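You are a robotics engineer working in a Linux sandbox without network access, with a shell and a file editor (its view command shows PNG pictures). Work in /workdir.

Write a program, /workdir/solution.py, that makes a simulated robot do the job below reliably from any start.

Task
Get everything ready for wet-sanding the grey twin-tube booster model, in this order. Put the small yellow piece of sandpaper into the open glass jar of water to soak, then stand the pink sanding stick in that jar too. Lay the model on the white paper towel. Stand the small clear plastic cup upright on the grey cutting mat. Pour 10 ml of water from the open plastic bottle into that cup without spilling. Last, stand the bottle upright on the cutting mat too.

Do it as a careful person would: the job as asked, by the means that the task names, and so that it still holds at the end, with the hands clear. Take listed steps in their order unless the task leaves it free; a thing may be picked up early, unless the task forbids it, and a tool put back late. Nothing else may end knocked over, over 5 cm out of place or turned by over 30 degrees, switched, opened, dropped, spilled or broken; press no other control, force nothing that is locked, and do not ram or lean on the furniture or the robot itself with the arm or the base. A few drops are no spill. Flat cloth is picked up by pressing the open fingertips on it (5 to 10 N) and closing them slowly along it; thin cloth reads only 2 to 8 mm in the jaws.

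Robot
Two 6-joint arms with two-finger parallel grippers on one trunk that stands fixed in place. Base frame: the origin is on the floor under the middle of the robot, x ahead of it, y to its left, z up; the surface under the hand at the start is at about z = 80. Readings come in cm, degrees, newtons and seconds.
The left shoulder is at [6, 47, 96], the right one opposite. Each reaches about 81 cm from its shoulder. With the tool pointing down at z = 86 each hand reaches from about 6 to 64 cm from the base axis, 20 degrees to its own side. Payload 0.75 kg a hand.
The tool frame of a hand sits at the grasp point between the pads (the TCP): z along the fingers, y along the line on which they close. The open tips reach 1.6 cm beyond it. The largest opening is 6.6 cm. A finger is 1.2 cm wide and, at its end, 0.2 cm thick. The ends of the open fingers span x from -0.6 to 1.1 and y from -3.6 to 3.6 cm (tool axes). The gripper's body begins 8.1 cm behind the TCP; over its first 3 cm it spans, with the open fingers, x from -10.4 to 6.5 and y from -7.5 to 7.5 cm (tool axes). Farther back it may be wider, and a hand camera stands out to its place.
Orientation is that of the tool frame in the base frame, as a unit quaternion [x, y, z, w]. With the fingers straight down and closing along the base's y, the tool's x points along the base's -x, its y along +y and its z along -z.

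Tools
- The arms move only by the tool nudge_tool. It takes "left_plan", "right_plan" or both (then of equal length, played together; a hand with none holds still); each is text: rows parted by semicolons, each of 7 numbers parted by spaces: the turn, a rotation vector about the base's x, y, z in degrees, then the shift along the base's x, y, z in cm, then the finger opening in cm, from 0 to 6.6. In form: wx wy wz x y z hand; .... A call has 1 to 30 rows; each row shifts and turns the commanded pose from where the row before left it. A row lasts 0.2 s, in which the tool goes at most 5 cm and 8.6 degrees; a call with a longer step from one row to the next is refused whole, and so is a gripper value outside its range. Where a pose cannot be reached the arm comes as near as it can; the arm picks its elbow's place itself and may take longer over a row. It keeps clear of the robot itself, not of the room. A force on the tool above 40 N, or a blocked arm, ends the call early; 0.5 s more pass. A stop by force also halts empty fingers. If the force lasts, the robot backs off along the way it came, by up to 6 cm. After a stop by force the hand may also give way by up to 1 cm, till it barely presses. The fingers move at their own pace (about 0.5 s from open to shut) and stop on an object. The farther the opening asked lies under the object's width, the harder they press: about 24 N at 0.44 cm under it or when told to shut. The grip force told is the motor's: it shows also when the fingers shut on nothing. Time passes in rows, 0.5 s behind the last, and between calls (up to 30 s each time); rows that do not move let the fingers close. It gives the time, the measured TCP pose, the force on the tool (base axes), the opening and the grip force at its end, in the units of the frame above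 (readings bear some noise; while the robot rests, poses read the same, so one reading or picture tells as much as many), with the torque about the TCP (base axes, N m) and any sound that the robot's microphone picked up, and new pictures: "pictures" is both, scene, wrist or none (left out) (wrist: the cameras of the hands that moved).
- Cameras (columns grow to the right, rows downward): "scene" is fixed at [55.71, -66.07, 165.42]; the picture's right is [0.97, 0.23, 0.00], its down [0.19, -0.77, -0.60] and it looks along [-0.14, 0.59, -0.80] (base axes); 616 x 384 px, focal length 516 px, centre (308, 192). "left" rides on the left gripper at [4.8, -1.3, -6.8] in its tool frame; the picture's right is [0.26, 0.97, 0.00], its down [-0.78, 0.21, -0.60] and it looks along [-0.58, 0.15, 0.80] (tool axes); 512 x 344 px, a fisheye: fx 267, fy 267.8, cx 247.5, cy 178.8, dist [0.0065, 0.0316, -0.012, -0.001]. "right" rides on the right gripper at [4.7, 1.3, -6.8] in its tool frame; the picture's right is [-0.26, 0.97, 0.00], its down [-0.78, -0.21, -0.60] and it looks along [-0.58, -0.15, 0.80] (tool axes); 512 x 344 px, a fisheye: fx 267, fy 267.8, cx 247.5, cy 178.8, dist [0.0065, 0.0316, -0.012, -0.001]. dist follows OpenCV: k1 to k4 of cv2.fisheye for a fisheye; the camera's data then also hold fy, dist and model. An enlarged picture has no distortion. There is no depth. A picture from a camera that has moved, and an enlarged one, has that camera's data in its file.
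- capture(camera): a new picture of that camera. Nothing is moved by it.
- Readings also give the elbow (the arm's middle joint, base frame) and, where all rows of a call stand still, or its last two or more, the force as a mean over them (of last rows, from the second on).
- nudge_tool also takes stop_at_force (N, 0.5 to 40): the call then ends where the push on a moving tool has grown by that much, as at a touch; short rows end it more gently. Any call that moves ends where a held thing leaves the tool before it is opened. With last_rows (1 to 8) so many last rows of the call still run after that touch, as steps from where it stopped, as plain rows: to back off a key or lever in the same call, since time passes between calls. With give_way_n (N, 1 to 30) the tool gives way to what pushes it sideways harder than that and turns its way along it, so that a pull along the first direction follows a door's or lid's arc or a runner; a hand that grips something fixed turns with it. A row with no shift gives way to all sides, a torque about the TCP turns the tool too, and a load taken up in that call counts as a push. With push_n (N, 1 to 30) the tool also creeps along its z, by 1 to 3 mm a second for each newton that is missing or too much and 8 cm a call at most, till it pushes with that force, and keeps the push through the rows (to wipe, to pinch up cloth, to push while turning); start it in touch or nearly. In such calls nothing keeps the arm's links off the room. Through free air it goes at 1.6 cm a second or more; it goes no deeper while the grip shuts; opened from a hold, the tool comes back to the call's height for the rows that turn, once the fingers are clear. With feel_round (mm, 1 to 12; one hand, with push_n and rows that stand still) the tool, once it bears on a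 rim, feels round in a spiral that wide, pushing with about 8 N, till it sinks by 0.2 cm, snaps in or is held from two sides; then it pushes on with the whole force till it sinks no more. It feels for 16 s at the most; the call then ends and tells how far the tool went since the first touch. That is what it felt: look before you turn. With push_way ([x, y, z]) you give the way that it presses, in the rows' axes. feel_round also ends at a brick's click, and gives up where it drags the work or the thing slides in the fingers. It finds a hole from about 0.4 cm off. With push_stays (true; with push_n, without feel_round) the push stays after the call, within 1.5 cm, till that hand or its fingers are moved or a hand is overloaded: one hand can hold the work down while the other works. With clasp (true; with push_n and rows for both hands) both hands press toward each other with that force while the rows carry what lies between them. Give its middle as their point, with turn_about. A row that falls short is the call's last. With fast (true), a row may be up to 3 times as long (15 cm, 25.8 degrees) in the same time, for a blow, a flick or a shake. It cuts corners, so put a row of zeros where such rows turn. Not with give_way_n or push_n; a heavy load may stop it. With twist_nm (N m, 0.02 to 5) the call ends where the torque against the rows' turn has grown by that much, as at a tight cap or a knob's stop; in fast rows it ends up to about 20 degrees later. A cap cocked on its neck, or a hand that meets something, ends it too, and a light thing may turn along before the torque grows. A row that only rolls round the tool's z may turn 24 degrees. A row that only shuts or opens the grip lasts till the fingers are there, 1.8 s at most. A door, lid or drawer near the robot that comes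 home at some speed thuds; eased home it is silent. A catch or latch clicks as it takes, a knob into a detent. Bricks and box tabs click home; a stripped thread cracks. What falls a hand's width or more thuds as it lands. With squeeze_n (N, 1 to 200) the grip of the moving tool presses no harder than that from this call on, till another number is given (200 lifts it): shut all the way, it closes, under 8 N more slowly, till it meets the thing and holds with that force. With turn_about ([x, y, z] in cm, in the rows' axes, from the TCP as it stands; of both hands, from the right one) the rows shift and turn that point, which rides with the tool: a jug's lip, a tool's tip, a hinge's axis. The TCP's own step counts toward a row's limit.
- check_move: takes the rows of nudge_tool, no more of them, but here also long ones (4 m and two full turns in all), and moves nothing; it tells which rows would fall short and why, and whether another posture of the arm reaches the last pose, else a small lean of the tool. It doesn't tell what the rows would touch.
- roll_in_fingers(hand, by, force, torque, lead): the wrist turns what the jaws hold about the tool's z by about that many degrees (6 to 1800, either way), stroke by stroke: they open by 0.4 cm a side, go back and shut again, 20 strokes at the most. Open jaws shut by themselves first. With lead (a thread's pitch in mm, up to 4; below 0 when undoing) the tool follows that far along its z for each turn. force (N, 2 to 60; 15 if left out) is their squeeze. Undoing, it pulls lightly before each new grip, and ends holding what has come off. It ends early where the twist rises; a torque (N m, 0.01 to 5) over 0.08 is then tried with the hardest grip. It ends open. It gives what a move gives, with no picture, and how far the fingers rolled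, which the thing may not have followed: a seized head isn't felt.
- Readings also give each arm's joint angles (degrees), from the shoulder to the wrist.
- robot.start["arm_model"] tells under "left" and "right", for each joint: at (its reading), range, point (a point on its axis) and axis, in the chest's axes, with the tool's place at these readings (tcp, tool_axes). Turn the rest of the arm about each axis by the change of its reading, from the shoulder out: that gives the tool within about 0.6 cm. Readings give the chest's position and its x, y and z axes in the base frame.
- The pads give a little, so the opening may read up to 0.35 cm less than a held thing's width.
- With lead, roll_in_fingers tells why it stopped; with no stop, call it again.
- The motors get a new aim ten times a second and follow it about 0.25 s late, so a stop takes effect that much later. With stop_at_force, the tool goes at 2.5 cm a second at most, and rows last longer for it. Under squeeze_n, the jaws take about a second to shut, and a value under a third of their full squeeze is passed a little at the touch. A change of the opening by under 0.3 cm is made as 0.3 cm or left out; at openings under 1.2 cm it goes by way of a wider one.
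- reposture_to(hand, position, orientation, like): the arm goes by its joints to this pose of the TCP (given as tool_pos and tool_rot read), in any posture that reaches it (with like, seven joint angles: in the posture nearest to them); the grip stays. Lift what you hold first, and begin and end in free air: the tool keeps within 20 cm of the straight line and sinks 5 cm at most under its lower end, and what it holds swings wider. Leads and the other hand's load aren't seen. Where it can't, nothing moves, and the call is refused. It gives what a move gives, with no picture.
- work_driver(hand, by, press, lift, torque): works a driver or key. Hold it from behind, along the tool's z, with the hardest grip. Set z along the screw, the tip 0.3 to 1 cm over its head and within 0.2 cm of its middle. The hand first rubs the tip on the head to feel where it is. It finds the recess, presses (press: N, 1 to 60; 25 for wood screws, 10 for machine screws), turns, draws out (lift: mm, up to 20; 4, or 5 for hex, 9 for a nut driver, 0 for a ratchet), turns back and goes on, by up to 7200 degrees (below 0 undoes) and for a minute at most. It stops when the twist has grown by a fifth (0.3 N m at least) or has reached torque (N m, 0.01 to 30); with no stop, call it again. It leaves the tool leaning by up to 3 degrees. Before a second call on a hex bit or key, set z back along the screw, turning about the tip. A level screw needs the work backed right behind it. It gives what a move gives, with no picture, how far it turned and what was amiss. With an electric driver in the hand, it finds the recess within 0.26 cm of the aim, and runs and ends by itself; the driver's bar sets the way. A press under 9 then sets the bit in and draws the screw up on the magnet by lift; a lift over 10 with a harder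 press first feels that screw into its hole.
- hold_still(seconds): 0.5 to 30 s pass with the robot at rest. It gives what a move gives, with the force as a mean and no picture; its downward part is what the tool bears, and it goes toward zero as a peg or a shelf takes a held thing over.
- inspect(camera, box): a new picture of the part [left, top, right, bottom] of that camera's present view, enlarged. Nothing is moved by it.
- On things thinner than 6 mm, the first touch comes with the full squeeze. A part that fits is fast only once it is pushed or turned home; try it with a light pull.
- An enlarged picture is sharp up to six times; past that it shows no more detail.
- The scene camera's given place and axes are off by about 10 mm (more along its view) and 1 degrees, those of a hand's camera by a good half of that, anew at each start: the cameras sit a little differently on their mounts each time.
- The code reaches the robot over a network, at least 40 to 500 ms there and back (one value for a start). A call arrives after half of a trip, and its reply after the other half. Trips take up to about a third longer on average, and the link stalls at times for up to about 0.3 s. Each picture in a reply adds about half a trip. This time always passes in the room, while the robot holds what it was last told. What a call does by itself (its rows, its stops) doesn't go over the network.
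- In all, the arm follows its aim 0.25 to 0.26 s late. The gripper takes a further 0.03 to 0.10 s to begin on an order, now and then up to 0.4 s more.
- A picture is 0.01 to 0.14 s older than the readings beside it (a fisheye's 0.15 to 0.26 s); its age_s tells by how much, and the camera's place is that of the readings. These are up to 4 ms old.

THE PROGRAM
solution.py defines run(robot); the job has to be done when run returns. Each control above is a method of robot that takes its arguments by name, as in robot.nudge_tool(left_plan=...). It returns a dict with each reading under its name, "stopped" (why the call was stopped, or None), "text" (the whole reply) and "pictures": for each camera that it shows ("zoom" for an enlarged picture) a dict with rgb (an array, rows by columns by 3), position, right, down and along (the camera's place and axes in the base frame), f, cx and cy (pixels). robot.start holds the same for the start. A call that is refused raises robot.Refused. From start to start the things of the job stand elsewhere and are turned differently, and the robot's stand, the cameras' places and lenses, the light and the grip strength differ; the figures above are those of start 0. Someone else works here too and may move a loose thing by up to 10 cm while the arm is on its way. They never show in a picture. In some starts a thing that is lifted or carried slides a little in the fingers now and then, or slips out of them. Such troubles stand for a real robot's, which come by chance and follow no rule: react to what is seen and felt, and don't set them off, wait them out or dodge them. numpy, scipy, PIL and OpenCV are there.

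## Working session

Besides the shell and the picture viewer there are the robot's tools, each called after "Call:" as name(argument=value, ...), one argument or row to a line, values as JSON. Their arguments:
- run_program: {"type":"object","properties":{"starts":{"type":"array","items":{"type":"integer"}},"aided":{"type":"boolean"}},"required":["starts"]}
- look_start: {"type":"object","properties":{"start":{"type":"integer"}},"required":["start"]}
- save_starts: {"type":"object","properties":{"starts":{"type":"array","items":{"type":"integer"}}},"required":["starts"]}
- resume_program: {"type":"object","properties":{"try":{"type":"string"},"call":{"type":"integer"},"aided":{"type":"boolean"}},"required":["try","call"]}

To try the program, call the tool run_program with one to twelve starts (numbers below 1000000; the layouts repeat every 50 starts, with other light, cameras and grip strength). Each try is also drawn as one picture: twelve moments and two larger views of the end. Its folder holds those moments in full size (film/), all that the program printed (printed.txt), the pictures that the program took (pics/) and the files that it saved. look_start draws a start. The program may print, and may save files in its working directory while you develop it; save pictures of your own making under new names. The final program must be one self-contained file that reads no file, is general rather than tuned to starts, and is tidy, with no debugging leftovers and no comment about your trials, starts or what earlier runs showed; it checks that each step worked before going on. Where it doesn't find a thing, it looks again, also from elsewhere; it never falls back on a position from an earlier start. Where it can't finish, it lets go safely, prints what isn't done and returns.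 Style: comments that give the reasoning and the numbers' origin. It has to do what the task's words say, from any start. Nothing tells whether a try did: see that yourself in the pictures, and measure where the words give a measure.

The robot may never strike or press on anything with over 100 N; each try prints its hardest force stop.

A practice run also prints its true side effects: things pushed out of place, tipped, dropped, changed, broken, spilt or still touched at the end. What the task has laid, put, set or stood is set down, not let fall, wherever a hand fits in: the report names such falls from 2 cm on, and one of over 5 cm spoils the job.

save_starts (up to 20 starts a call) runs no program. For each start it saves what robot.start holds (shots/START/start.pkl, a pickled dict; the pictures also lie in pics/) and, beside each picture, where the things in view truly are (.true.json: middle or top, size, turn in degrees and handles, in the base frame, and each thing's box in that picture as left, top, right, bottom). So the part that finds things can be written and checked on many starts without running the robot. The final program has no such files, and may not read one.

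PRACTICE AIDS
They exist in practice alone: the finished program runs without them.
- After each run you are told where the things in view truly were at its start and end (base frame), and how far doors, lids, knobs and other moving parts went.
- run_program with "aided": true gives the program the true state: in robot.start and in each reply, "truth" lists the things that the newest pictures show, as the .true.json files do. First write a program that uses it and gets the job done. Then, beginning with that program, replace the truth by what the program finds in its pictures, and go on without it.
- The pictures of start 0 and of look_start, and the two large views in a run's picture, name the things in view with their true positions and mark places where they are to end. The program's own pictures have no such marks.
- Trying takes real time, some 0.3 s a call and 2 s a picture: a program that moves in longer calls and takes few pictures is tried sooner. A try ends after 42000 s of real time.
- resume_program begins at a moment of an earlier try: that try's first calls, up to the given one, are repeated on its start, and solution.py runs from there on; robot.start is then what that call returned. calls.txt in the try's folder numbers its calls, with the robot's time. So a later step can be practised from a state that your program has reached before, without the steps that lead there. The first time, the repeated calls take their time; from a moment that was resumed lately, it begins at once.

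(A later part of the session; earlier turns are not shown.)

```bash
cd /workdir; cat src/f_bench.py; cat src/c_arm.py
```

```text
# ---------------------------------------------------------------- robot and bench together

# Looks at the mat that between them tell all joint offsets apart (picked for the least variance):
# waist turn from the mat's direction, reach, the fingers' azimuth from the arm's, their lean, roll.
CALIBRATION_LOOKS = [(-12, 48, 40, 20, 100), (12, 58, 40, 40, 100), (12, 58, 0, 40, 60),
                     (12, 38, -40, 40, -100), (0, 58, -40, 40, -150), (-12, 58, 40, 40, -20)]
BENCH, SCENE = "bench", "scene"
CLUTTER = 1.4       # the small tools that lie about are no higher than this
IMPOSSIBLE = -8     # worths below this mark what cannot be done
HIGH = TABLE + 25  # at this tool height the whole hand clears the 16 cm bottle, even uncalibrated


def best_option(comfort, cost):
    """Index and worth of the best option."""
    worth = np.where(comfort > 0, comfort - cost, IMPOSSIBLE - 1)
    return worth.argmax(), worth.max()


def clearance(bodies, obstacle):
    """For each body in a stack (all as points), its distance from the obstacle; infinite beyond 6 cm."""
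    return cKDTree(obstacle.reshape(-1, 3)).query(bodies, distance_upper_bound=6)[0].min(1)


class Bench:
    def __init__(self, robot):
        self.robot = robot
        self.left, self.right = self.arms = Arm(robot, "left"), Arm(robot, "right")
        self.scene = View.of(robot.start["pictures"]["scene"])
        self.things = {}  # by name, where each was last seen or set down
        self.mat = find_mat([View.of(picture) for picture in robot.start["pictures"].values()])

    def other(self, arm):
        return self.right if arm is self.left else self.left

    def parked(self, arm):
        """A posture high up at the arm's own side, out of everything's way."""
        return arm.solve(Pose(np.array([18, 33 * arm.outward, HIGH + 11]), leaning(-56 * arm.outward, 30)))

    # -- calibration

    def calibrate(self):
        """Find the joint offsets, the cameras' true poses and the mat's, from pictures of the mat."""
        for arm in self.arms:
            arm.reposture(arm.solve(self.raised(arm, arm.pose, HIGH + 3)))
            arm.follow([arm.q, self.parked(arm)], pace=1.3)
        looks = []
        for arm in self.arms:
            inward, to_mat = -arm.outward, azimuth(self.mat.p - arm.shoulder)
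            for waist, reach, aside, lean, roll in CALIBRATION_LOOKS:
                toward = to_mat + inward * waist
                pose = Pose(at_height(arm.shoulder, HIGH) + reach * heading(toward),
                            leaning(toward + inward * aside, lean, inward * roll))
                arm.follow([arm.q, arm.solve(pose)], pace=1.3)
                view = arm.picture()
                looks.append([arm, arm.read_q, view, seek_mat(view, self.mat)])
            arm.follow([arm.q, self.parked(arm)], pace=1.3)
        # What the first fit tells helps to make out the mat in the pictures that were left.
        for _ in range(2):
            self.fit_arms([look for look in looks if look[3].good])
            for look in looks:
                if not look[3].good:
                    look[3] = seek_mat(look[0].true_view(look[2], look[1]), self.mat)
        error = self.fit_arms([look for look in looks if look[3].good])
        counts = [sum(look[0] is arm and look[3].good for look in looks) for arm in self.arms]
        print(f"calibrated on {counts[0]} + {counts[1]} pictures, to {error:.2f} px")
        if min(counts) < 4 or error > 1.5:
            raise Trouble("the pictures of the mat were not good enough to calibrate the arms")
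        self.fit_scene_camera()

    def fit_arms(self, looks):
        start = np.r_[self.mat.p[:2], MAT_TOP, azimuth(self.mat.R[:, 0])]
        # Spreads as given: a few degrees a joint, half a degree and half a cm at a camera's mount.
        spread = np.r_[[2.5] * 6, [0.55] * 6, [2.5] * 6, [0.55] * 6, 5, 5, 0.1, 5]

        def misfit(x):
            from_base, parts = flat_pose(*start + x[24:]).inverse(), [x / spread]
            for arm, read_q, view, sight in looks:
                own = x[:12] if arm is self.left else x[12:24]
                parts.append(sight.misfit(from_base @ arm.correction(read_q, own[:6]) @ view.pose
                                          @ small_pose(own[6:])) / 2)
            return np.concatenate(parts)

        fit = least_squares(misfit, np.zeros(28))
        self.left.offsets, self.left.mount, self.right.offsets, self.right.mount = fit.x[:24].reshape(4, 6)
        self.mat = flat_pose(*start + fit.x[24:])
        return 2 * np.sqrt(np.sum(fit.fun[28:] ** 2) / max(len(fit.fun) - 28, 1))

    def fit_scene_camera(self):
        """Its given pose is 1 cm and 1 degree off. If it does not see the mat well, it is done without."""
        picture = self.robot.capture(camera="scene")["pictures"]["scene"]
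        rough = seek_mat(View.of(picture), self.mat)
        if not rough.good:
            self.scene = None
            return
        self.scene = replace(self.scene, pose=self.mat @ rough.view.pose)
        sights = [sight_mat(half, self.mat, (0.3, 0.15)) for side in (-1, 1)
                  for half in self.close_ups(self.mat.p + side * 11 * self.mat.R[:, 1], 15, [SCENE])]
        fit = least_squares(lambda x: np.concatenate([s.misfit(rough.view.pose @ small_pose(x))
                                                      for s in sights + [rough]]), np.zeros(6))
        self.scene = replace(self.scene, pose=self.mat @ rough.view.pose @ small_pose(fit.x))

    # -- pictures

    def close_ups(self, point, radius, cameras):
        """Enlarged pictures of a ball round a point, from those of these cameras that have it in view."""
        views = []
        for camera in cameras:
            whole = self.scene if camera is SCENE else replace(camera.lens, pose=camera.pose @ camera.camera)
            if whole is None or not whole.inside(whole.pixel(point), -15):
                continue
            sight = unit(point - whole.pose.p)
            across = unit(np.cross(whole.pose.R.T[:2], sight))
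            pixels, size = whole.pixel(point + radius * np.vstack([across, -across])), whole.rgb.shape[1::-1]
            low, high = np.clip(pixels.min(0), 0, size), np.clip(pixels.max(0), 0, size)
            if (high - low).min() >= 16:
                reply = self.robot.inspect(camera="scene" if camera is SCENE else camera.side,
                                           box=[int(v) for v in (*low, *high)])
                view = View.of(reply["pictures"]["zoom"])
                views.append(replace(view, pose=whole.pose) if camera is SCENE else camera.true_view(view))
        return views

    def viewpoint(self, arm, points, slant, preference=None, sweep=()):
        """A posture from which the arm's camera sees these points from above, aimed at the first; or None.

        The line of sight is to lie about that far from the vertical. preference(bearing) gives the cost of each
        azimuth of the camera from there. Arm and line of sight keep clear of the other arm, also in the postures
        of its sweep.
        """
        way, lean, roll, ahead, distance = combinations(range(0, 360, 15), range(0, 81, 10), range(0, 360, 20),
                                                        (18, 32, 46), (22, 27, 33))
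        axes = leaning(way, lean, roll)
        sight = (axes @ spin(1, -ahead))[..., 2]  # the camera looks toward the tool's -x
        poses = Pose(points[0] - distance[:, None] * sight - axes @ arm.camera.p, axes)
        reached = arm.ease(arm.solve(poses)) > 3
        poses, sight, distance = poses[reached], sight[reached], distance[reached]
        if not reached.any():
            return None
        postures = arm.solve(poses)
        askew = np.abs(np.degrees(np.arccos(-sight[:, 2])) - slant) / 25
        cost = (askew + askew ** 4 + (distance - 22) / 40 + 3 * (1 - arm.sees(poses, points))
                + np.abs(postures - arm.q).max(1) / 400 + (preference(azimuth(-sight)) if preference else 0))
        some = np.argsort(cost)[:1500]
        comfort = self.comfort(arm, [(poses[some], WIDE_OPEN, None, ())])
        other, free = self.other(arm), comfort > 0
        others, tried = np.array([other.q, *sweep]), some[free]
        lines = points[0] - (distance[:, None] * sight)[tried, None] * np.linspace(0.2, 1, 12)[:, None]
        gaps = np.minimum(clearance(arm.outline(postures[tried]), other.outline(others)) - 2.5,
                          clearance(lines, other.body(others)) - 1.5)
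        comfort[free] = np.minimum(comfort[free], gaps / 3)
        k, worth = best_option(comfort, cost[some])
        return postures[some[k]] if worth > IMPOSSIBLE else None

    # -- keeping clear

    def room(self, arm, q, opening, load=None, handled=()):
        """Least distance from the arm and its load (points in the tool frame) to the bench and all on it.

        Fingers and load may touch what is named as handled.
        """
        tool = arm.tool(q)
        front, back = tool.place(finger_points(opening)), arm.body(q)
        if load is not None:
            front = np.concatenate([front, tool.place(load)], -2)
        both = np.concatenate([front, back], -2)
        gaps = [(back if BENCH in handled else both)[..., 2].min(-1) - TABLE - CLUTTER + 1]
        gaps += [thing.distance(back if name in handled else both).min(-1) for name, thing in self.things.items()]
        gaps += [part.distance(both).min(-1) for part in (STAND, ARM_BASE.at(flat_pose(*arm.shoulder[:2], TABLE)))]
        return np.min(gaps, 0)

    def comfort(self, arm, stages):
        """For stacks of tool poses that are to follow each other: 1 where all have room and reach to spare,
        0 or less where one touches or cannot be reached. A stage is (poses, opening, load, handled).
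        """
        postures = [arm.solve(stage[0]) for stage in stages]
        score = np.min([arm.ease(q) for q in postures], 0) / 10
        score[(np.abs(np.diff(postures, axis=0)) > 70).any((0, 2))] = -1  # a joint would have to go right round
        for q, (_, opening, load, handled) in zip(postures, stages):
            for some in np.array_split(np.flatnonzero(score > 0), 1 + len(score) // 500):
                room = self.room(arm, q[some], opening, load, handled)
                score[some] = np.minimum(score[some], (room - 0.2) / 1.8)
        return np.minimum(score, 1)

    def raised(self, arm, pose, height):
        """The pose lifted to a height, and drawn toward the shoulder as far as the reach asks."""
        if height <= pose.p[2]:
            return pose
        inward = unit(at_height(arm.shoulder - pose.p, 0))
        for draw in range(0, 30, 2):
            lifted = Pose(at_height(pose.p, height) + draw * inward, pose.R)
            if arm.ease(arm.solve(lifted)) > min(2, arm.ease(arm.solve(pose)) - 1):
                break
        return lifted

    def route(self, arm, start, goal, lowest, upright=False):
        """The lowest way up, across and down (as joint angles) that keeps a margin to everything."""
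        ends = [arm.tool(start), arm.tool(goal)]
        best, other = (-np.inf, None), self.other(arm).outline(self.other(arm).q)
        for height in np.arange(max(lowest, min(end.p[2] for end in ends)), HIGH + 20, 3):
            up, over = (self.raised(arm, end, height) for end in ends)
            rise, descent = arm.solve(ends[0].toward(up, 1.5)), arm.solve(over.toward(ends[1], 1.5))
            across = arm.solve(up.toward(over, 1.5)) if upright else np.linspace(rise[-1], descent[0], 30)
            path = np.vstack([rise, across, descent])
            ease = arm.ease(path)
            if ease.min() < min(0, ease[0], ease[-1]) - 3 or np.abs(np.diff(path, axis=0)).max() > 20:
                continue
            # The arm cuts corners by a centimetre or two; near the ends it goes slowly and needs less.
            room = np.minimum(self.room(arm, path, arm.opening, arm.held and arm.held.points),
                              clearance(arm.outline(path), other) - 1.5)
            gone = np.r_[0, np.cumsum(norm(np.diff(arm.tool(path).p, axis=0)))]
            margin = np.minimum(np.minimum(room[0] + 0.12 * gone, room[-1] + 0.12 * (gone[-1] - gone)) - 0.4, 2.5)
            spare = (room - margin).min()
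            if spare >= 0:
                return path
            best = max(best, (spare, path) if room.min() > 0.3 else best, key=lambda item: item[0])
        return best[1]

    def travel(self, arm, goal, lowest=HIGH - 3, upright=False, pace=1.2):
        path = self.route(arm, arm.q, arm.solve(goal) if isinstance(goal, Pose) else goal, lowest, upright)
        if path is None:
            raise Trouble(f"the {arm.side} arm has no free way")
        arm.follow(path, pace)

    def park(self, arm):
        if np.abs(arm.q - self.parked(arm)).max() > 5:
            self.travel(arm, self.parked(arm), pace=1.4)
            arm.extra_lead /= 2  # it was learnt in another posture

    def park_both(self):
        for arm in self.arms:
            self.park(arm)


# ---------------------------------------------------------------- one arm

JOINTS = [0, 1, 3, 4, 5, 6]  # the third of the seven read joints is fixed
WIDE_OPEN = 6.6
TIP = 1.6  # the fingertips' reach beyond the TCP
# A finger's cross-sections, measured on pictures of the hand: tool z, the inner and the outer face
# from the pad's plane, least and greatest x.
FINGER = np.array([[-6, 0.5, 2.8, -3.2, 3.0], [-4, 0.5, 2.5, -2.2, 2.4], [-2, 0.1, 1.7, -1.4, 1.7],
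                   [0, 0.0, 0.9, -0.5, 1.2], [TIP, 0.0, 0.2, 0.0, 0.8]])
# The boxes behind the fingers, likewise: the rail, the block on its side, the camera, the wrist.
HAND_BOXES = [[(-3.3, 3), (-7.5, 7.5), (-10.8, -7)], [(-11.2, -4), (-2.4, 2.4), (-13.7, -9.5)],
              [(4, 6.5), (-2.6, 2.6), (-9.3, -7)], [(-2.6, 2.6), (-2.6, 2.6), (-22, -11)]]
FOREARM_RADIUS = 3.5


def box_points(ranges, spacing=2.0):
    return combinations(*(np.linspace(a, b, int((b - a) / spacing) + 2) for a, b in ranges)).T


def finger_points(opening):
    heights = np.linspace(-6, TIP, 9)
    sections = np.array([np.interp(heights, FINGER[:, 0], column) for column in FINGER.T]).T
    return np.array([(x, side * (opening / 2 + y), z) for z, inner, outer, low, high in sections
                     for side in (-1, 1) for y in (inner, outer) for x in (low, (low + high) / 2, high)])


HAND_POINTS = np.vstack([box_points(box) for box in HAND_BOXES])


class Arm:
    """Kinematics, calibration and motion of one arm.

    Joint angles here are the true ones (reading plus calibrated offset), with the left arm's mirrored
    signs undone: waist, shoulder, elbow, forearm roll, wrist bend, tool roll.
    """

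    def __init__(self, robot, side):
        self.robot, self.side = robot, side
        model = robot.start["arm_model"][side]
        self.outward = 1 if side == "left" else -1
        self.signs = np.array([-self.outward, 1, 1, -self.outward, 1, -self.outward])
        shoulder, elbow, wrist = np.array(model["point"])[[1, 3, 5]]
        self.shoulder = shoulder + np.round(robot.start["chest position"], 1)
        self.lengths = norm(np.diff([shoulder, elbow, wrist, model["tcp"]], axis=0))
        self.crook = np.degrees(np.arccos(unit(elbow - shoulder)[2])) - model["at"][1]
        self.limits = np.array(model["range"])[JOINTS]
        self.offsets = np.zeros(6)  # true joint angles less their readings
        self.mount = np.zeros(6)    # the hand camera's true pose in its given one
        self.extra_lead = np.zeros((2, 6))  # learnt on the way, see leads()
        self.opening = WIDE_OPEN
        self.held = None            # the thing in the fingers, posed in the tool frame
        self.read(robot.start)
        self.aim = self.q - self.offsets
        self.lens = View.of(robot.start["pictures"][side])
        self.camera = self.read_pose.inverse() @ self.lens.pose  # in the tool frame
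        self.unhidden = np.ones(self.lens.rgb.shape[:2], np.uint8)  # the pixels that open fingers leave free
        fingers = finger_points(WIDE_OPEN)
        for finger in (fingers[fingers[:, 1] < 0], fingers[fingers[:, 1] > 0]):
            pixels = self.lens.pixel(self.read_pose.place(finger)).round().astype(np.int32)
            cv2.fillConvexPoly(self.unhidden, cv2.convexHull(pixels), 0)

    # -- kinematics

    def links(self, q):
        """Elbow, wrist and tool pose for joint angles (or a stack of them)."""
        waist = spin(2, q[..., 0])
        upper, fore = waist @ spin(1, q[..., 1] + self.crook), waist @ spin(1, q[..., 1] + q[..., 2])
        axes = fore @ spin(2, q[..., 3]) @ spin(1, q[..., 4]) @ spin(2, q[..., 5])
        elbow = self.shoulder + self.lengths[0] * upper[..., 2]
        wrist = elbow + self.lengths[1] * fore[..., 2]
        return elbow, wrist, Pose(wrist + self.lengths[2] * axes[..., 2], axes)

    def tool(self, q):
        return self.links(q)[2]

    def solve(self, pose):
        """Joint angles for a tool pose (or a stack), elbow up and wrist bend positive; NaN out of reach."""
        upper, fore, hand = self.lengths
        wrist = pose.p - hand * pose.R[..., 2] - self.shoulder
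        cosine = (norm(wrist) ** 2 - upper ** 2 - fore ** 2) / (2 * upper * fore)
        bend = np.arccos(np.where(np.abs(cosine) <= 1, cosine, np.nan))
        rise = (np.arctan2(norm(wrist[..., :2]), wrist[..., 2])
                - np.arctan2(fore * np.sin(bend), upper + fore * np.cos(bend)))
        waist, pitch, shoulder = azimuth(wrist), np.degrees(rise + bend), np.degrees(rise) - self.crook
        rest = np.swapaxes(spin(2, waist) @ spin(1, pitch), -1, -2) @ pose.R
        return np.stack([waist, shoulder, pitch - shoulder, azimuth(rest[..., 2]),
                         np.degrees(np.arccos(np.clip(rest[..., 2, 2], -1, 1))),
                         np.degrees(np.arctan2(rest[..., 2, 1], -rest[..., 2, 0]))], -1)

    def ease(self, q):
        """Degrees to the nearest joint limit, stretched elbow or straight wrist; below 0 is no use.

        Near the last two, small tool moves need big joint moves and friction reads as a large force.
        A limit does no harm till it is met, so the way to it counts half, less 5 degrees for leads and trims.
        """
        read = q - self.offsets
        room = (np.minimum(read - self.limits[:, 0], self.limits[:, 1] - read).min(-1) - 5) / 2
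        return np.nan_to_num(np.minimum(room, np.minimum(q[..., 2] - self.crook - 26, q[..., 4] - 11)), nan=-99)

    def body(self, q):
        """Points on the hand behind the fingers and on the forearm's underside and flanks."""
        elbow, wrist, tool = self.links(q)
        spine = elbow[..., None, :] + np.linspace(0.2, 1, 9)[:, None] * (wrist - elbow)[..., None, :]
        aside = unit(np.cross(wrist - elbow, UP))[..., None, :]
        return np.concatenate([tool.place(HAND_POINTS)]
                              + [spine + FOREARM_RADIUS * way for way in (aside, -aside, -UP)], -2)

    def outline(self, q):
        """Points on hand, fingers, forearm and load, for one posture or a stack."""
        tool = self.tool(q)
        parts = [self.body(q), tool.place(finger_points(WIDE_OPEN))]
        return np.concatenate(parts + ([tool.place(self.held.points)] if self.held else []), -2)

    def sees(self, poses, points):
        """For each tool pose, the share of the points that its camera would show."""
        pixels = self.lens.project((poses @ self.camera).inverse().place(points))
        return cv2.remap(self.unhidden, pixels.astype(np.float32), None, cv2.INTER_NEAREST).mean(1)

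    # -- readings

    def read(self, reply):
        self.read_q = np.array(reply[self.side + "_joint angles"])[JOINTS] * self.signs
        self.read_pose = Pose(np.array(reply[self.side + "_tool_pos"]),
                              Rotation.from_quat(reply[self.side + "_tool_rot"]).as_matrix())
        self.width = reply[self.side + "_gripper_width"]

    def correction(self, read_q, offsets):
        """The rigid move from where the hand is read to where it truly is."""
        return self.tool(read_q + offsets) @ self.tool(read_q).inverse()

    @property
    def pose(self):
        return self.correction(self.read_q, self.offsets) @ self.read_pose

    @property
    def hold(self):
        """The tool's pose in the frame of the thing that it holds."""
        return self.held.pose.inverse()

    @property
    def load(self):
        """The held thing, posed in the base frame."""
        return self.held.at(self.pose @ self.held.pose)

    @property
    def q(self):
        """True joint angles. They are read to 0.1 degrees only; the finer tool position trims them."""
        trim = np.linalg.lstsq(self.jacobian(self.read_q)[:3], self.read_pose.p - self.tool(self.read_q).p,
                               rcond=None)[0]
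        return self.read_q + self.offsets + trim

    def jacobian(self, q):
        """Tool shift (cm) and turn (degrees) for one degree of each joint."""
        here, there = self.tool(q), self.tool(q + 0.01 * np.eye(6))
        return np.hstack([there.p - here.p, turn_vector(there.R @ here.R.T)]).T / 0.01

    def true_view(self, view, read_q=None):
        """A picture of the hand camera, posed as the calibration says."""
        correction = self.correction(self.read_q if read_q is None else read_q, self.offsets)
        return replace(view, pose=correction @ view.pose @ small_pose(self.mount))

    # -- motion

    def send(self, aims, **options):
        """Play these joint aims, one a row, as the tool steps that nudge_tool takes."""
        poses = self.tool(np.vstack([self.aim, aims]))
        rows = []
        for k in range(len(aims)):
            step = np.r_[turn_vector(poses.R[k + 1] @ poses.R[k].T), poses.p[k + 1] - poses.p[k]]
            parts = int(max(norm(step[:3]) / 8.4, norm(step[3:]) / 4.9)) + 1  # a row's limits
            rows += [" ".join(f"{v:.4f}" for v in (*step / parts, self.opening))] * parts
        calls = -(-len(rows) // 30)
        for chunk in np.array_split(rows, calls):
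            reply = self.robot.nudge_tool(**{self.side + "_plan": "; ".join(chunk)}, **options)
            self.read(reply)
            if reply["stopped"]:
                self.aim = self.q - self.offsets
                raise Trouble(f"the {self.side} arm was stopped: {reply['stopped']}")
        self.aim = aims[-1]
        return reply

    def leads(self, q):
        """How far the aim must lead each joint to move it down (first row) or up its scale.

        Measured over many moves. Friction grows with the load, so lifting the shoulder takes a lead in
        proportion to the hand's reach, while in lowering it friction and weight cancel.
        """
        _, wrist, tool = self.links(q)
        reach = norm(((wrist + tool.p) / 2 - self.shoulder)[:2])
        return self.extra_lead + [[-0.2, -0.053 * reach, -1.05, -0.25, -0.3, -0.25],
                                  [0.2, 0.0, 0.25, 0.25, 0.25, 0.25]]

    def follow(self, path, pace=1.0, free=True, **options):
        """Move along a path of joint angles, leading each joint by its dead band.

        At pace 1 a row goes 3 cm or 6 degrees. In free air the miss at the end corrects the leads, but by
        no more than friction varies: a hand that was held up would wind them up without end.
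        """
        start, each = self.q, np.arange(6)
        path = np.vstack([start, path[1:]])
        shifts = norm(np.diff(self.tool(path).p, axis=0))
        clock = np.r_[0, np.cumsum(np.maximum(shifts / 3, np.abs(np.diff(path, axis=0)).max(1) / 6) + 1e-6)]
        # Set off and arrive gently, so that water does not slop and nothing overshoots.
        share = np.linspace(0, 1, int(1.4 * clock[-1] / pace) + 2)
        share -= 0.1 * np.sin(2 * np.pi * share)
        wanted = np.stack([np.interp(share * clock[-1], clock, joint) for joint in path.T], 1)
        lead, stuck, aims = self.aim - (start - self.offsets), start, []
        moved, rising = np.zeros(6, bool), np.zeros(6, int)
        for q in wanted[1:]:
            moves = np.abs(q - stuck) > 0.05
            moved, rising = moved | moves, np.where(moves, q > stuck, rising)
            stuck = np.where(moves, q, stuck)
            aims.append(q - self.offsets + np.where(moved, self.leads(q)[rising, each], lead))
        reply = self.send(np.array(aims), **options)
        if free:
            self.extra_lead[rising, each] += 0.5 * np.clip(wanted[-1] - self.q, -1.0, 1.0) * moved
            self.extra_lead = np.clip(self.extra_lead, -0.7, 0.7)
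        return reply

    def line(self, goal, pace=1.0, **options):
        """Move the tool straight to a pose."""
        path = self.solve(self.pose.toward(goal))
        if np.isnan(path).any() or np.abs(np.diff(path, axis=0)).max() > 25:
            raise Trouble(f"the {self.side} arm cannot go straight on from here")
        return self.follow(path, pace, **options)

    def settle(self, goal, within=0.1, tries=6):
        """Trim the tool onto a pose that it is already near; the miss that remains is returned."""
        for _ in range(tries):
            if norm(goal.p - self.pose.p) < within and norm(turn_vector(goal.R @ self.pose.R.T)) < 12 * within:
                break
            self.line(goal)
        return norm(goal.p - self.pose.p)

    def grip(self, opening, rows=3, **options):
        self.opening = opening
        self.send(np.tile(self.aim, (rows, 1)), **options)
        return self.width

    def reposture(self, q):
        """Go to a posture by the joints. That also makes the commanded pose known exactly."""
        aim = q - self.offsets
        goal = self.tool(aim)
        like = np.zeros(7)
        like[JOINTS] = aim * self.signs
        try:
            self.read(self.robot.reposture_to(hand=self.side, position=goal.p.tolist(), like=like.tolist(),
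                                              orientation=Rotation.from_matrix(goal.R).as_quat().tolist()))
        except self.robot.Refused as refusal:
            raise Trouble(f"the {self.side} arm cannot change its posture: {refusal}") from refusal
        self.aim = aim

    def rest(self, **options):
        """Let the arm come to rest, as a picture lags the readings."""
        return self.send(self.aim[None], **options)

    def picture(self):
        return View.of(self.rest(pictures="wrist")["pictures"][self.side])
```

```bash
cd /workdir; cat src/h_look.py; cat dev/nv.py; cat dev/harness.py; cat dev/wrapper.py; cat dev/y4.py; ls runs | tail -50
```

```text
# ---------------------------------------------------------------- looking

WORK_AREA = ((21, 76), (-56, 34))  # x and y of the bench within the hands' reach
TILES = list(itertools.product((34, 58), (-40, -17, 6, 24)))  # middles of overlapping close-ups that cover it
# Where the hands look down for what the scene camera does not show. The second sweep fills the first one's gaps.
SWEEPS = ([(44, 10), (38, -34), (36, -10), (58, -12)], [(30, 18), (56, 14), (28, 2), (28, -22), (48, -22), (56, -40)])
UNSEEN = Thing("things not yet seen", (200, 200, BOTTLE.height), pose=flat_pose(0, 0, TABLE))
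DISPLACED = 12.0  # someone may move a thing by 10 cm


def around(thing, reach):
    return [(middle - reach, middle + reach) for middle in thing.pose.p[:2]]


class Lookout:
    """Keeps bench.things in line with what the cameras show."""

    def __init__(self, bench):
        self.bench, self.things = bench, bench.things

    def floor(self, x, y):
        local = (np.stack(np.broadcast_arrays(x, y, MAT_TOP), -1) - self.bench.mat.p) @ self.bench.mat.R
        return np.where((np.abs(local[..., :2]) < MAT_HALF).all(-1), MAT_TOP, TABLE)

    def place(self, x, y, yaw):
        return flat_pose(x, y, self.floor(x, y), yaw)

    def views(self, point, radius):
        """Close-ups from where the cameras are. A hand camera's aim is good to 0.6 degrees, so only near ones count."""
        return self.bench.close_ups(point, radius,
                                    [SCENE] + [arm for arm in self.bench.arms if norm(arm.pose.p - point) < 35])

    def from_above(self, point, radius, slant=10):
        """A close-up by the nearest free hand's camera, which is brought over a point for it; none if it cannot be."""
        arm = min(self.bench.arms, key=lambda arm: (arm.held is not None, norm(point - arm.shoulder)))
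        if not self.bench.other(arm).held:
            self.bench.park(self.bench.other(arm))
        wanted = point + np.vstack([circle(share * radius, 0, 8) for share in (0, 0.35, 0.7)])
        posture = self.bench.viewpoint(arm, wanted, slant)
        if posture is None or self.bench.route(arm, arm.q, posture, HIGH - 3) is None:
            return []
        arm.opening = WIDE_OPEN
        self.bench.travel(arm, posture)
        arm.rest()
        return self.bench.close_ups(point, radius, [arm])

    def search(self, kind, views, area, ruled_out=()):
        """The thing where these views show it best in an area (x and y ranges), and the evidence for it."""
        gap = 0.7 if kind.size[0] > 20 else 0.5
        yaws = np.arange(-90, 90, 2 * gap * kind.turning) if kind.turning else np.zeros(1)
        yaws += azimuth(kind.pose.R[:, 0]) if kind.pose else 0  # its two ends look alike, so keep them as they were
        tried = combinations(*(np.arange(low, high, 2 * gap if kind.turning else gap) for low, high in area), yaws).T
        for point in ruled_out:
            tried = tried[norm(tried[:, :2] - point[:2]) > 3]
        # The water in one vessel must not be taken for another's.
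        vessels = [thing for name, thing in self.things.items() if thing.profile and name != kind.name]
        views = [(view if kind.name == BOTTLE.name else without_blue(view)).without(vessels) for view in views]
        best, sure = fit_outline(views, kind.outline, self.place, tried, (1, 1, kind.turning), (gap, 0.25, 0.12), 5)
        return kind.at(self.place(*best)), sure

    def refine(self, thing, views, gaps=(0.25, 0.12)):
        """The same within a centimetre of where it is taken to be."""
        start = (*thing.pose.p[:2], azimuth(thing.pose.R[:, 0]))
        best, sure = fit_outline(views, thing.outline, self.place, start, (1, 1, thing.turning), gaps)
        return thing.at(self.place(*best)), sure

    def track(self, kind, views, trim=True):
        """Follow a thing that was moved, or else trim its place; whether these views show it is returned."""
        thing = self.things[kind.name]
        views = [view for view in views if thing.sight(view)[2] < -0.3]  # a grazing look does not tell the distance
        stayed, for_stayed = self.refine(thing, views)
        moved, for_moved = self.search(thing, views, around(thing, DISPLACED))
        note("track", name=kind.name, views=views, thing=thing, stayed=(stayed, for_stayed), moved=(moved, for_moved))
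        if for_moved > 1.2 * max(thing.sure, for_stayed):
            print(f"the {kind.name} is {norm(moved.pose.p - thing.pose.p):.1f} cm from where it was taken to be")
            self.things[kind.name] = moved
            return True
        if for_stayed > 0.85 * thing.sure:
            self.things[kind.name] = stayed if trim else thing
            return True
        # Half hidden or in glare it shows less, but still more than any other place does.
        return for_stayed > max(0.55 * thing.sure, 0.9 * for_moved)

    def glance(self, point, kind=None, arm=None):
        """Look round a point from where the cameras are, for the tall things and for this one.

        The camera of the arm that is to handle it moves with the fingers, so it has the last word, except on
        the distance along its line of sight.
        """
        views = self.views(point, 17)
        for tall in (BOTTLE, JAR):
            if tall.name in self.things and tall is not kind:
                self.track(tall, views, trim=False)
        seen = kind is not None and self.track(kind, views)
        if kind and arm:
            thing = self.things[kind.name]
            own = self.bench.close_ups(thing.middle, norm(thing.size) / 2 + 1.5, [arm])
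            close, for_close = self.refine(thing, own, (0.25, 0.12, 0.07))
            note("own", name=kind.name, views=own, thing=thing, stayed=(close, for_close))
            if for_close > 0.85 * thing.sure:
                sight = thing.sight(own[0])
                self.things[kind.name] = close.at(close.pose.shifted(
                    (thing.pose.p - close.pose.p) @ sight * at_height(sight, 0)))
                return True
        return seen

    def discover(self, kind, views, area):
        """Whether these views show a thing. The likeliest places get a closer look, unless one is beyond doubt."""
        ruled_out = []
        for _ in range(3):
            found, sure = self.search(kind, views, area, ruled_out)
            note("survey", name=kind.name, views=views, moved=(found, sure))
            if sure < 0.6 * kind.sure:
                break
            if sure < 1.3 * kind.sure:
                closer = self.from_above(found.middle, norm(kind.size) / 2 + 3)
                found, sure = self.search(found, views + closer, around(found, 5))
                note("closer", name=kind.name, views=closer, moved=(found, sure))
            if sure > 1.2 * kind.sure:
                self.things[kind.name] = found
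                return True
            ruled_out.append(found.pose.p)
        return False

    def survey(self, kinds):
        """Find things anywhere in reach. Meanwhile the hands stay above the tallest."""
        self.bench.park_both()
        self.things[UNSEEN.name] = UNSEEN
        views = self.bench.close_ups(at_height(np.mean(WORK_AREA, 1), TABLE), 45, [SCENE])
        for tile in TILES:
            views += self.bench.close_ups(at_height(tile, TABLE + 3), 18, [SCENE])
        try:
            for sweep in ([], *SWEEPS):
                for spot in sweep:
                    views += self.from_above(at_height(spot, TABLE + 3), 17)
                kinds = [kind for kind in kinds if not self.discover(kind, views, WORK_AREA)]
                if not kinds:
                    return
        finally:
            del self.things[UNSEEN.name]
        raise Trouble("not to be seen: " + ", ".join(kind.name for kind in kinds))

    def find(self, kind):
        """Look for a thing from above where it was last, from the side, and failing that everywhere."""
        thing, views = self.things[kind.name], []
        for slant in (10, 35):
            views += self.from_above(thing.middle, 17, slant) + self.bench.close_ups(thing.middle, 17, [SCENE])
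            if self.track(kind, views):
                return
        self.survey([thing])

    def confirm(self, kind):
        self.bench.park_both()
        if not self.glance(self.things[kind.name].middle, kind):
            self.find(kind)

    def gauge(self, arm):
        """See how the held thing sits now: it may slide along its length and swing between the pads.

        The bottle's ring does not tell a swing about the pads from a slip along the fingers. A swing about its
        foot lies halfway between the two.
        """
        held, tool = arm.held, arm.pose
        length, pivot = held.pose.R[:, np.argmax(held.size)], held.pose.p * bool(held.profile)

        def shifted(slide, swing):
            return Pose(pivot, spin(1, swing)) @ held.pose.shifted(np.multiply.outer(slide, length) - pivot)

        views = self.views((tool @ held.pose).place(held.outline[0].points).mean(0), 9 if held.profile else 13)
        before = evidence(views, held.outline, tool @ shifted(np.zeros(1), np.zeros(1)), 0.12)[0]
        tried = combinations(np.arange(-4, 4.1, 0.5), np.arange(-28, 29, 2)).T
        best, sure = fit_outline(views, held.outline, lambda *numbers: tool @ shifted(*numbers), tried, (1, 5),
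                                 (0.4, 0.25, 0.12), 2)
        note("gauge", name=held.name, views=views, thing=held.at(tool @ held.pose), best=best, before=before,
             moved=(held.at(tool @ shifted(*best)), sure))
        if sure > max(held.sure, 1.15 * before):
            arm.held = held.at(shifted(*best))

    def paper_in_jar(self):
        """Where the paper shows in the jar, from the jar's foot (None if it does not), and whether it has sunk."""
        for slant in (0, 20):
            for view in self.from_above(self.things[JAR.name].middle, 7, slant):
                self.track(JAR, [view] + self.bench.close_ups(self.things[JAR.name].middle, 17, [SCENE]))
                jar = self.things[JAR.name]
                spots, sunk = paper_in_water(view, jar)
                note("paper", views=[view], thing=jar, spots=spots, sunk=sunk)
                if len(spots) > 50:  # two square centimetres: about what it shows when it stands on edge
                    return spots - jar.pose.p, sunk
        return None, False

    def stick_in_jar(self):
        """The stick as it leans in the jar, its foot at the wall; None if it is not seen so."""
        def place(toward, lean):
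            axes = spin(2, toward) @ spin(1, 90 + lean)
            foot = self.things[JAR.name].pose.p - 2.1 * heading(toward) + (JAR_FLOOR + 0.2) * UP
            return Pose(foot - axes @ [STICK.size[0] / 2, 0, STICK.height / 2], axes)

        for slant in (None, 15, 40):
            middle = self.things[JAR.name].pose.p + 7 * UP
            views = self.views(middle, 11) if slant is None else self.from_above(middle, 11, slant)
            tried = combinations(range(0, 360, 6), range(20, 41, 4)).T
            best, sure = fit_outline(views, STICK.outline, place, tried, (9, 5), (0.4, 0.25), 2)
            note("stick", views=views, moved=(STICK.at(place(*best)), sure), best=best)
            if sure > 0.4:
                return STICK.at(place(*best))
        return None


"""show noted views with the fitted outlines: nv.py RUN_START 'python filter on n' cols width"""
from harness import *; from plot import grid
import sys
def read(run):
    d=glob.glob('/workdir/runs/'+run.replace('_','_start'))[0]; out=[]
    with open(d+'/notes.pkl','rb') as f:
        while True:
            try: n=pickle.load(f)
            except EOFError: return out
            n['dir']=d; out.append(n)
import functools
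@functools.lru_cache(None)
def files(d):
    calls=[int(l.split()[0]) for l in open(d+'/log.txt') if ' inspect ' in l and l[0].isdigit()]
    return dict(zip(['%03d_zoom'%c for c in calls],sorted(glob.glob(d+'/pics/*_zoom.png'))[-len(calls):]))
def views(n):
    return [replace(v,rgb=cv2.imread(files(n['dir'])[v.rgb])[...,::-1].astype(np.float32)) if isinstance(v.rgb,str) else v for v in n.get('views',[])]
def bgr(v): return np.ascontiguousarray(np.clip(v.rgb,0,255).astype(np.uint8)[...,::-1])
def draw(im,v,pts,col=(0,0,255),r=1.2):
    for u in v.pixel(np.asarray(pts).reshape(-1,3)):
        if abs(u).max()<5000: cv2.circle(im,(int(round(u[0]*8)),int(round(u[1]*8))),int(r*8),col,-1,cv2.LINE_AA,3)
    return im
def fresh(t):
    return [k for k in KINDS if k.name==t.name and k.size==t.size][0].at(t.pose)
def outline(t): return t.pose.place(np.vstack([e.points for e in fresh(t).outline]))
def tile(im,text,W):
    h,w=im.shape[:2]; s=min(W/w,W*.75/h); im=cv2.resize(im,None,fx=s,fy=s,interpolation=cv2.INTER_AREA); o=np.zeros((int(W*.75)+1,W+1,3),np.uint8); o[:im.shape[0],:im.shape[1]]=im
    cv2.putText(o,text,(4,14),0,.45,(0,0,255),1); return o
def picture(n,v,W,marks=True):
    im=bgr(v)
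    for k,c in (('stayed',(0,200,0)),('moved',(0,0,255))):
        if k in n and marks: draw(im,v,outline(n[k][0]),c)
    if 'spots' in n and marks: draw(im,v,n['spots'],(255,0,0),.7)
    return tile(im,'%s %d %s %s'%(n['dir'].split('start')[1],n['call'],n['tag'],n.get('name','')[-6:]),W)
if __name__=='__main__':
    cols,W=int(sys.argv[3]),int(sys.argv[4]); ims=[]
    for run in sys.argv[1].split(','):
        for n in read(run):
            if eval(sys.argv[2],dict(norm=norm,tag=n['tag'],name=n.get('name',''),call=n['call'],n=n)): ims+=[picture(n,v,W,len(sys.argv)<6) for v in views(n)]
    print(len(ims)); cv2.imwrite('/workdir/dev/m.png',grid(ims[:24],cols))
"""dev only: runs core.run with notes, truth logging and saved states"""
import core, pickle, time, glob, os, traceback, numpy as np, cv2
from core import *
np.set_printoptions(precision=2,suppress=True,linewidth=200)
LIMIT=16000
class Spy:
    def __init__(s,robot,n=0):
        s._r=robot; s.start=robot.start; s.Refused=robot.Refused; s.n=n; s.T={}; s.pics={}; s.f=open('notes.pkl','wb'); s.t=0; s.log=open('log.txt','w'); s.seen(robot.start); s.t0=time.time()
    def seen(s,r):
        for t in (r.get('truth') or []):
            if 'centre' in t: s.T[t['name']]=t
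        s.t=r.get('time',s.t)
        for k,p in (r.get('pictures') or {}).items(): s.pics[key(p['rgb'])]='%03d_%s'%(s.n,k)
    def __getattr__(s,name):
        fn=getattr(s._r,name)
        def call(**kw):
            if time.time()-s.t0>LIMIT: print('OUT OF REAL TIME',file=s.log,flush=True); raise KeyboardInterrupt
            s.n+=1; t=time.time(); r=fn(**kw); s.seen(r)
            side=[k[:-5] for k in kw if k.endswith('_plan')]; x=''
            if side: k=side[0]; x='%s rows %d pos %s F %s w %.2f'%(k,kw[k+'_plan'].count(';')+1,r[k+'_tool_pos'],r[k+'_force'],r[k+'_gripper_width'])
            extra=[l for l in r.get('text','').split('\n') if 'sound' in l or 'heard' in l]
            print(s.n,'%.1f real %.0f +%.1f'%(s.t,time.time()-s.t0,time.time()-t),name,kw.get('camera',''),x,r.get('stopped') or '',extra or '',file=s.log,flush=True)
            return r
        return call
    def note(s,tag,**kw):
        if 'views' in kw: kw['views']=[replace(v,rgb=s.pics.get(key(v.rgb),v.rgb)) for v in kw['views']]
        pickle.dump(dict(kw,tag=tag,call=s.n,t=s.t,truth=dict(s.T)),s.f); s.f.flush()
        print('    #',tag,' '.join(f'{k}={short(v)}' for k,v in kw.items() if k not in('views','spots')),file=s.log,flush=True)
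def key(rgb): return np.asarray(rgb[::37,::41]).astype(np.uint8).tobytes()
def short(v):
    if isinstance(v,Thing): return str(v.pose.p)+('%.0f'%azimuth(v.pose.R[:,0]) if v.turning else '')
    if isinstance(v,Pose): return str(v.p)
    if isinstance(v,tuple): return '/'.join(short(x) for x in v)
    if isinstance(v,(float,np.floating)): return '%.2f'%v
    return str(v)
def owners(job): return [job.bench,*job.bench.arms]
def save(job,robot):
    for o in owners(job): o.robot=None
    pickle.dump(job,open('state_%03d.pkl'%robot.n,'wb'))
    for o in owners(job): o.robot=robot
def restore(path,robot):
    job=pickle.load(open(path,'rb'))
    for o in owners(job): o.robot=robot
    for n,t in job.things.items():
        for k in KINDS:
            if k.name==n and k.size==t.size: job.things[n]=k.at(t.pose)
    return job
KINDS=(PAPER,FOLDED_PAPER,STICK,TOWEL,MODEL,JAR,CUP,BOTTLE)
def spy(robot,n=0):
    robot=Spy(robot,n); core.note=robot.note
    def p(*a): print(*a); print('  >>',*a,file=robot.log,flush=True)
    core.print=p
    if not hasattr(Job,'_attempt'): Job._attempt=Job.attempt
    def attempt(job,kind,*a):
        save(job,robot); robot.note('step',name=kind.name,mat=job.bench.mat.p); Job._attempt(job,kind,*a)
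    Job.attempt=attempt
    return robot
def dry():
    """everything but the water: tilts only to 45 degrees"""
    def run(self,amount):
        held=self.arm.held
        view,seen,sure=self.cup_view(); self.things[CUP.name]=seen; c=cup_content(view,seen); core.note('level',content=c[0],clear=c[1])
        self.aim_lip(45); self.tilt_to(0,.8); self.arm.held=held; self.poured=amount
    Pour.run=run
def only(count):
    """stop after the first steps"""
    def work(self,left):
        for step in self.steps()[:count]: self.attempt(*step)
        core.note('end')
    Job.work=work
def splash(dose=14):
    """experiment: starts near the known onset and takes a wide picture after each dip"""
    core.DOSE=dose
    known=pickle.load(open('/workdir/dev/onsets.pkl','rb'))
    work=Job.work
    def begin(job,left):
        b,j=job.things['bottle'].pose.p[:2],job.things['jar'].pose.p[:2]
        k=min(known.values(),key=lambda v:norm(b-v[1])+norm(j-v[2])); job.pour.peak=k[0]-2.0+6
        work(job,left)
    Job.work=begin
    measure=Pour.measure
    def m(s,view):
        try: return measure(s,view)
        finally:
            v=s.bench.close_ups(s.cup.pose.p,13,[s.watcher]); core.note('wide',views=v,thing=s.cup,bottle=s.arm.load,toward=s.toward,tool=s.arm.pose)
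    Pour.measure=m
    dip=Pour.dip
    def d(s,tilt):
        if not hasattr(s,'first'):
            s.first=1; v=s.bench.close_ups(s.cup.pose.p,13,[s.watcher]); core.note('wide',views=v,thing=s.cup,bottle=s.arm.load,toward=s.toward,tool=s.arm.pose)
        dip(s,tilt)
    Pour.dip=d
import sys; sys.path.insert(0,'/workdir/dev')
import core, harness
def run(robot):
    core.run(harness.spy(robot))
from nv import *
for run in sys.argv[1].split(','):
    ns=read(run); o=[]; lv=[n for n in ns if n['tag']=='level']
    if not lv: continue
    v=lv[0]['views'][0]; c=lv[0]['thing']; s=c.pose.p+1.5*UP-v.pose.p
    for n in ns:
        if n['tag']=='dip': o.append('%.1f:%.1f'%(n['peak'],n['gain']))
    print(run,'cup',c.pose.p[:2],'slant %.0f d %.0f clear %.2f-%.2f before %.1f'%(np.degrees(np.arccos(-unit(s)[2])),norm(s),min(n['clear'] for n in lv),max(n['clear'] for n in lv),lv[0]['content']),'n',len(o),'|',' '.join(o[-10:]), 't=%.0f'%ns[-1]['t'])
031_start33
031_start34
031_start57
032_start69
032_start70
032_start71
032_start72
032_start73
032_start74
032_start75
032_start76
032_start78
032_start80
032_start81
032_start84
033_start69
034_start122
034_start128
035_start101
035_start102
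035_start104
035_start105
035_start108
035_start113
035_start117
035_start119
035_start127
035_start129
035_start132
035_start133
036_start129
037_start129
038_start129
039_start129
040_start129
041_start129
042_start129
043_start129
044_start101
044_start102
044_start104
044_start105
044_start108
044_start113
044_start117
044_start119
044_start127
044_start129
044_start132
044_start133
```

```bash
cd /workdir/dev; grep -n "level\|dip\|>>" ../runs/044_start101/log.txt | tail -50; python3 nv.py 044_101 "tag=='level'" 4 380 no
```

```text
430:    # level thing=[ 54.23 -10.26  80.2 ] level=2.42 content=21.27 clear=0.48 tilt=85.10
435:  >> trying again, as the water's edge in the cup does not show clearly
525:    # level thing=[ 54.19 -10.27  80.2 ] level=2.49 content=22.06 clear=0.93 tilt=0
535:    # level thing=[ 54.19 -10.27  80.2 ] level=2.48 content=21.87 clear=0.74 tilt=80.27
538:    # dip peak=83.77 gain=-0.19 poured=11.68
543:    # level thing=[ 54.19 -10.27  80.2 ] level=2.44 content=21.41 clear=0.73 tilt=80.27
546:    # dip peak=84.09 gain=-0.46 poured=11.22
551:    # level thing=[ 54.19 -10.27  80.2 ] level=2.43 content=21.38 clear=0.71 tilt=80.27
554:    # dip peak=84.46 gain=-0.03 poured=11.18
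559:    # level thing=[ 54.19 -10.27  80.2 ] level=2.44 content=21.50 clear=0.70 tilt=80.27
562:    # dip peak=84.84 gain=0.13 poured=11.31
567:    # level thing=[ 54.19 -10.27  80.2 ] level=2.45 content=21.52 clear=0.70 tilt=80.27
570:    # dip peak=85.19 gain=0.02 poured=11.33
575:    # level thing=[ 54.19 -10.27  80.2 ] level=2.46 content=21.73 clear=0.71 tilt=80.27
578:    # dip peak=85.54 gain=0.21 poured=11.54
584:    # level thing=[ 54.19 -10.27  80.2 ] level=2.46 content=21.74 clear=0.64 tilt=82.36
587:    # dip peak=85.86 gain=0.01 poured=11.55
592:    # level thing=[ 54.19 -10.27  80.2 ] level=2.43 content=21.30 clear=0.58 tilt=82.36
595:    # dip peak=86.18 gain=-0.44 poured=11.10
600:    # level thing=[ 54.19 -10.27  80.2 ] level=2.42 content=21.25 clear=0.58 tilt=82.36
603:    # dip peak=86.55 gain=-0.04 poured=11.06
608:    # level thing=[ 54.19 -10.27  80.2 ] level=2.42 content=21.20 clear=0.58 tilt=82.36
611:    # dip peak=86.92 gain=-0.06 poured=11.00
616:    # level thing=[ 54.19 -10.27  80.2 ] level=2.45 content=21.60 clear=0.59 tilt=82.36
619:    # dip peak=87.29 gain=0.40 poured=11.40
624:    # level thing=[ 54.19 -10.27  80.2 ] level=2.48 content=21.87 clear=0.61 tilt=82.36
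627:    # dip peak=87.62 gain=0.27 poured=11.68
633:    # level thing=[ 54.19 -10.27  80.2 ] level=2.46 content=21.72 clear=0.54 tilt=84.42
636:    # dip peak=87.92 gain=-0.15 poured=11.53
641:    # level thing=[ 54.19 -10.27  80.2 ] level=2.44 content=21.46 clear=0.55 tilt=84.42
644:    # dip peak=88.23 gain=-0.27 poured=11.26
649:    # level thing=[ 54.19 -10.27  80.2 ] level=2.41 content=21.10 clear=0.48 tilt=84.42
654:  >> trying again, as the water's edge in the cup does not show clearly
724:  >> trying again, as the bottle has slid too far down in the fingers
812:    # level thing=[ 54.23 -10.2   80.2 ] level=2.50 content=22.09 clear=0.94 tilt=0
822:    # level thing=[ 54.23 -10.2   80.2 ] level=2.46 content=21.71 clear=0.51 tilt=79.07
825:    # dip peak=82.57 gain=-0.38 poured=11.52
830:    # level thing=[ 54.23 -10.2   80.2 ] level=2.44 content=21.51 clear=0.52 tilt=79.07
833:    # dip peak=82.91 gain=-0.20 poured=11.32
838:    # level thing=[ 54.23 -10.2   80.2 ] level=2.46 content=21.66 clear=0.50 tilt=79.07
841:    # dip peak=83.28 gain=0.15 poured=11.47
846:    # level thing=[ 54.23 -10.2   80.2 ] level=2.47 content=21.78 clear=0.53 tilt=79.07
849:    # dip peak=83.63 gain=0.12 poured=11.59
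854:    # level thing=[ 54.23 -10.2   80.2 ] level=2.48 content=21.91 clear=0.53 tilt=79.07
857:    # dip peak=83.96 gain=0.13 poured=11.72
862:    # level thing=[ 54.23 -10.2   80.2 ] level=2.46 content=21.63 clear=0.52 tilt=79.07
865:    # dip peak=84.28 gain=-0.28 poured=11.44
871:    # level thing=[ 54.23 -10.2   80.2 ] level=2.45 content=21.61 clear=0.43 tilt=81.12
876:  >> trying again, as the water's edge in the cup does not show clearly
903:  >> giving up, as 4 tries with the bottle failed
32
```

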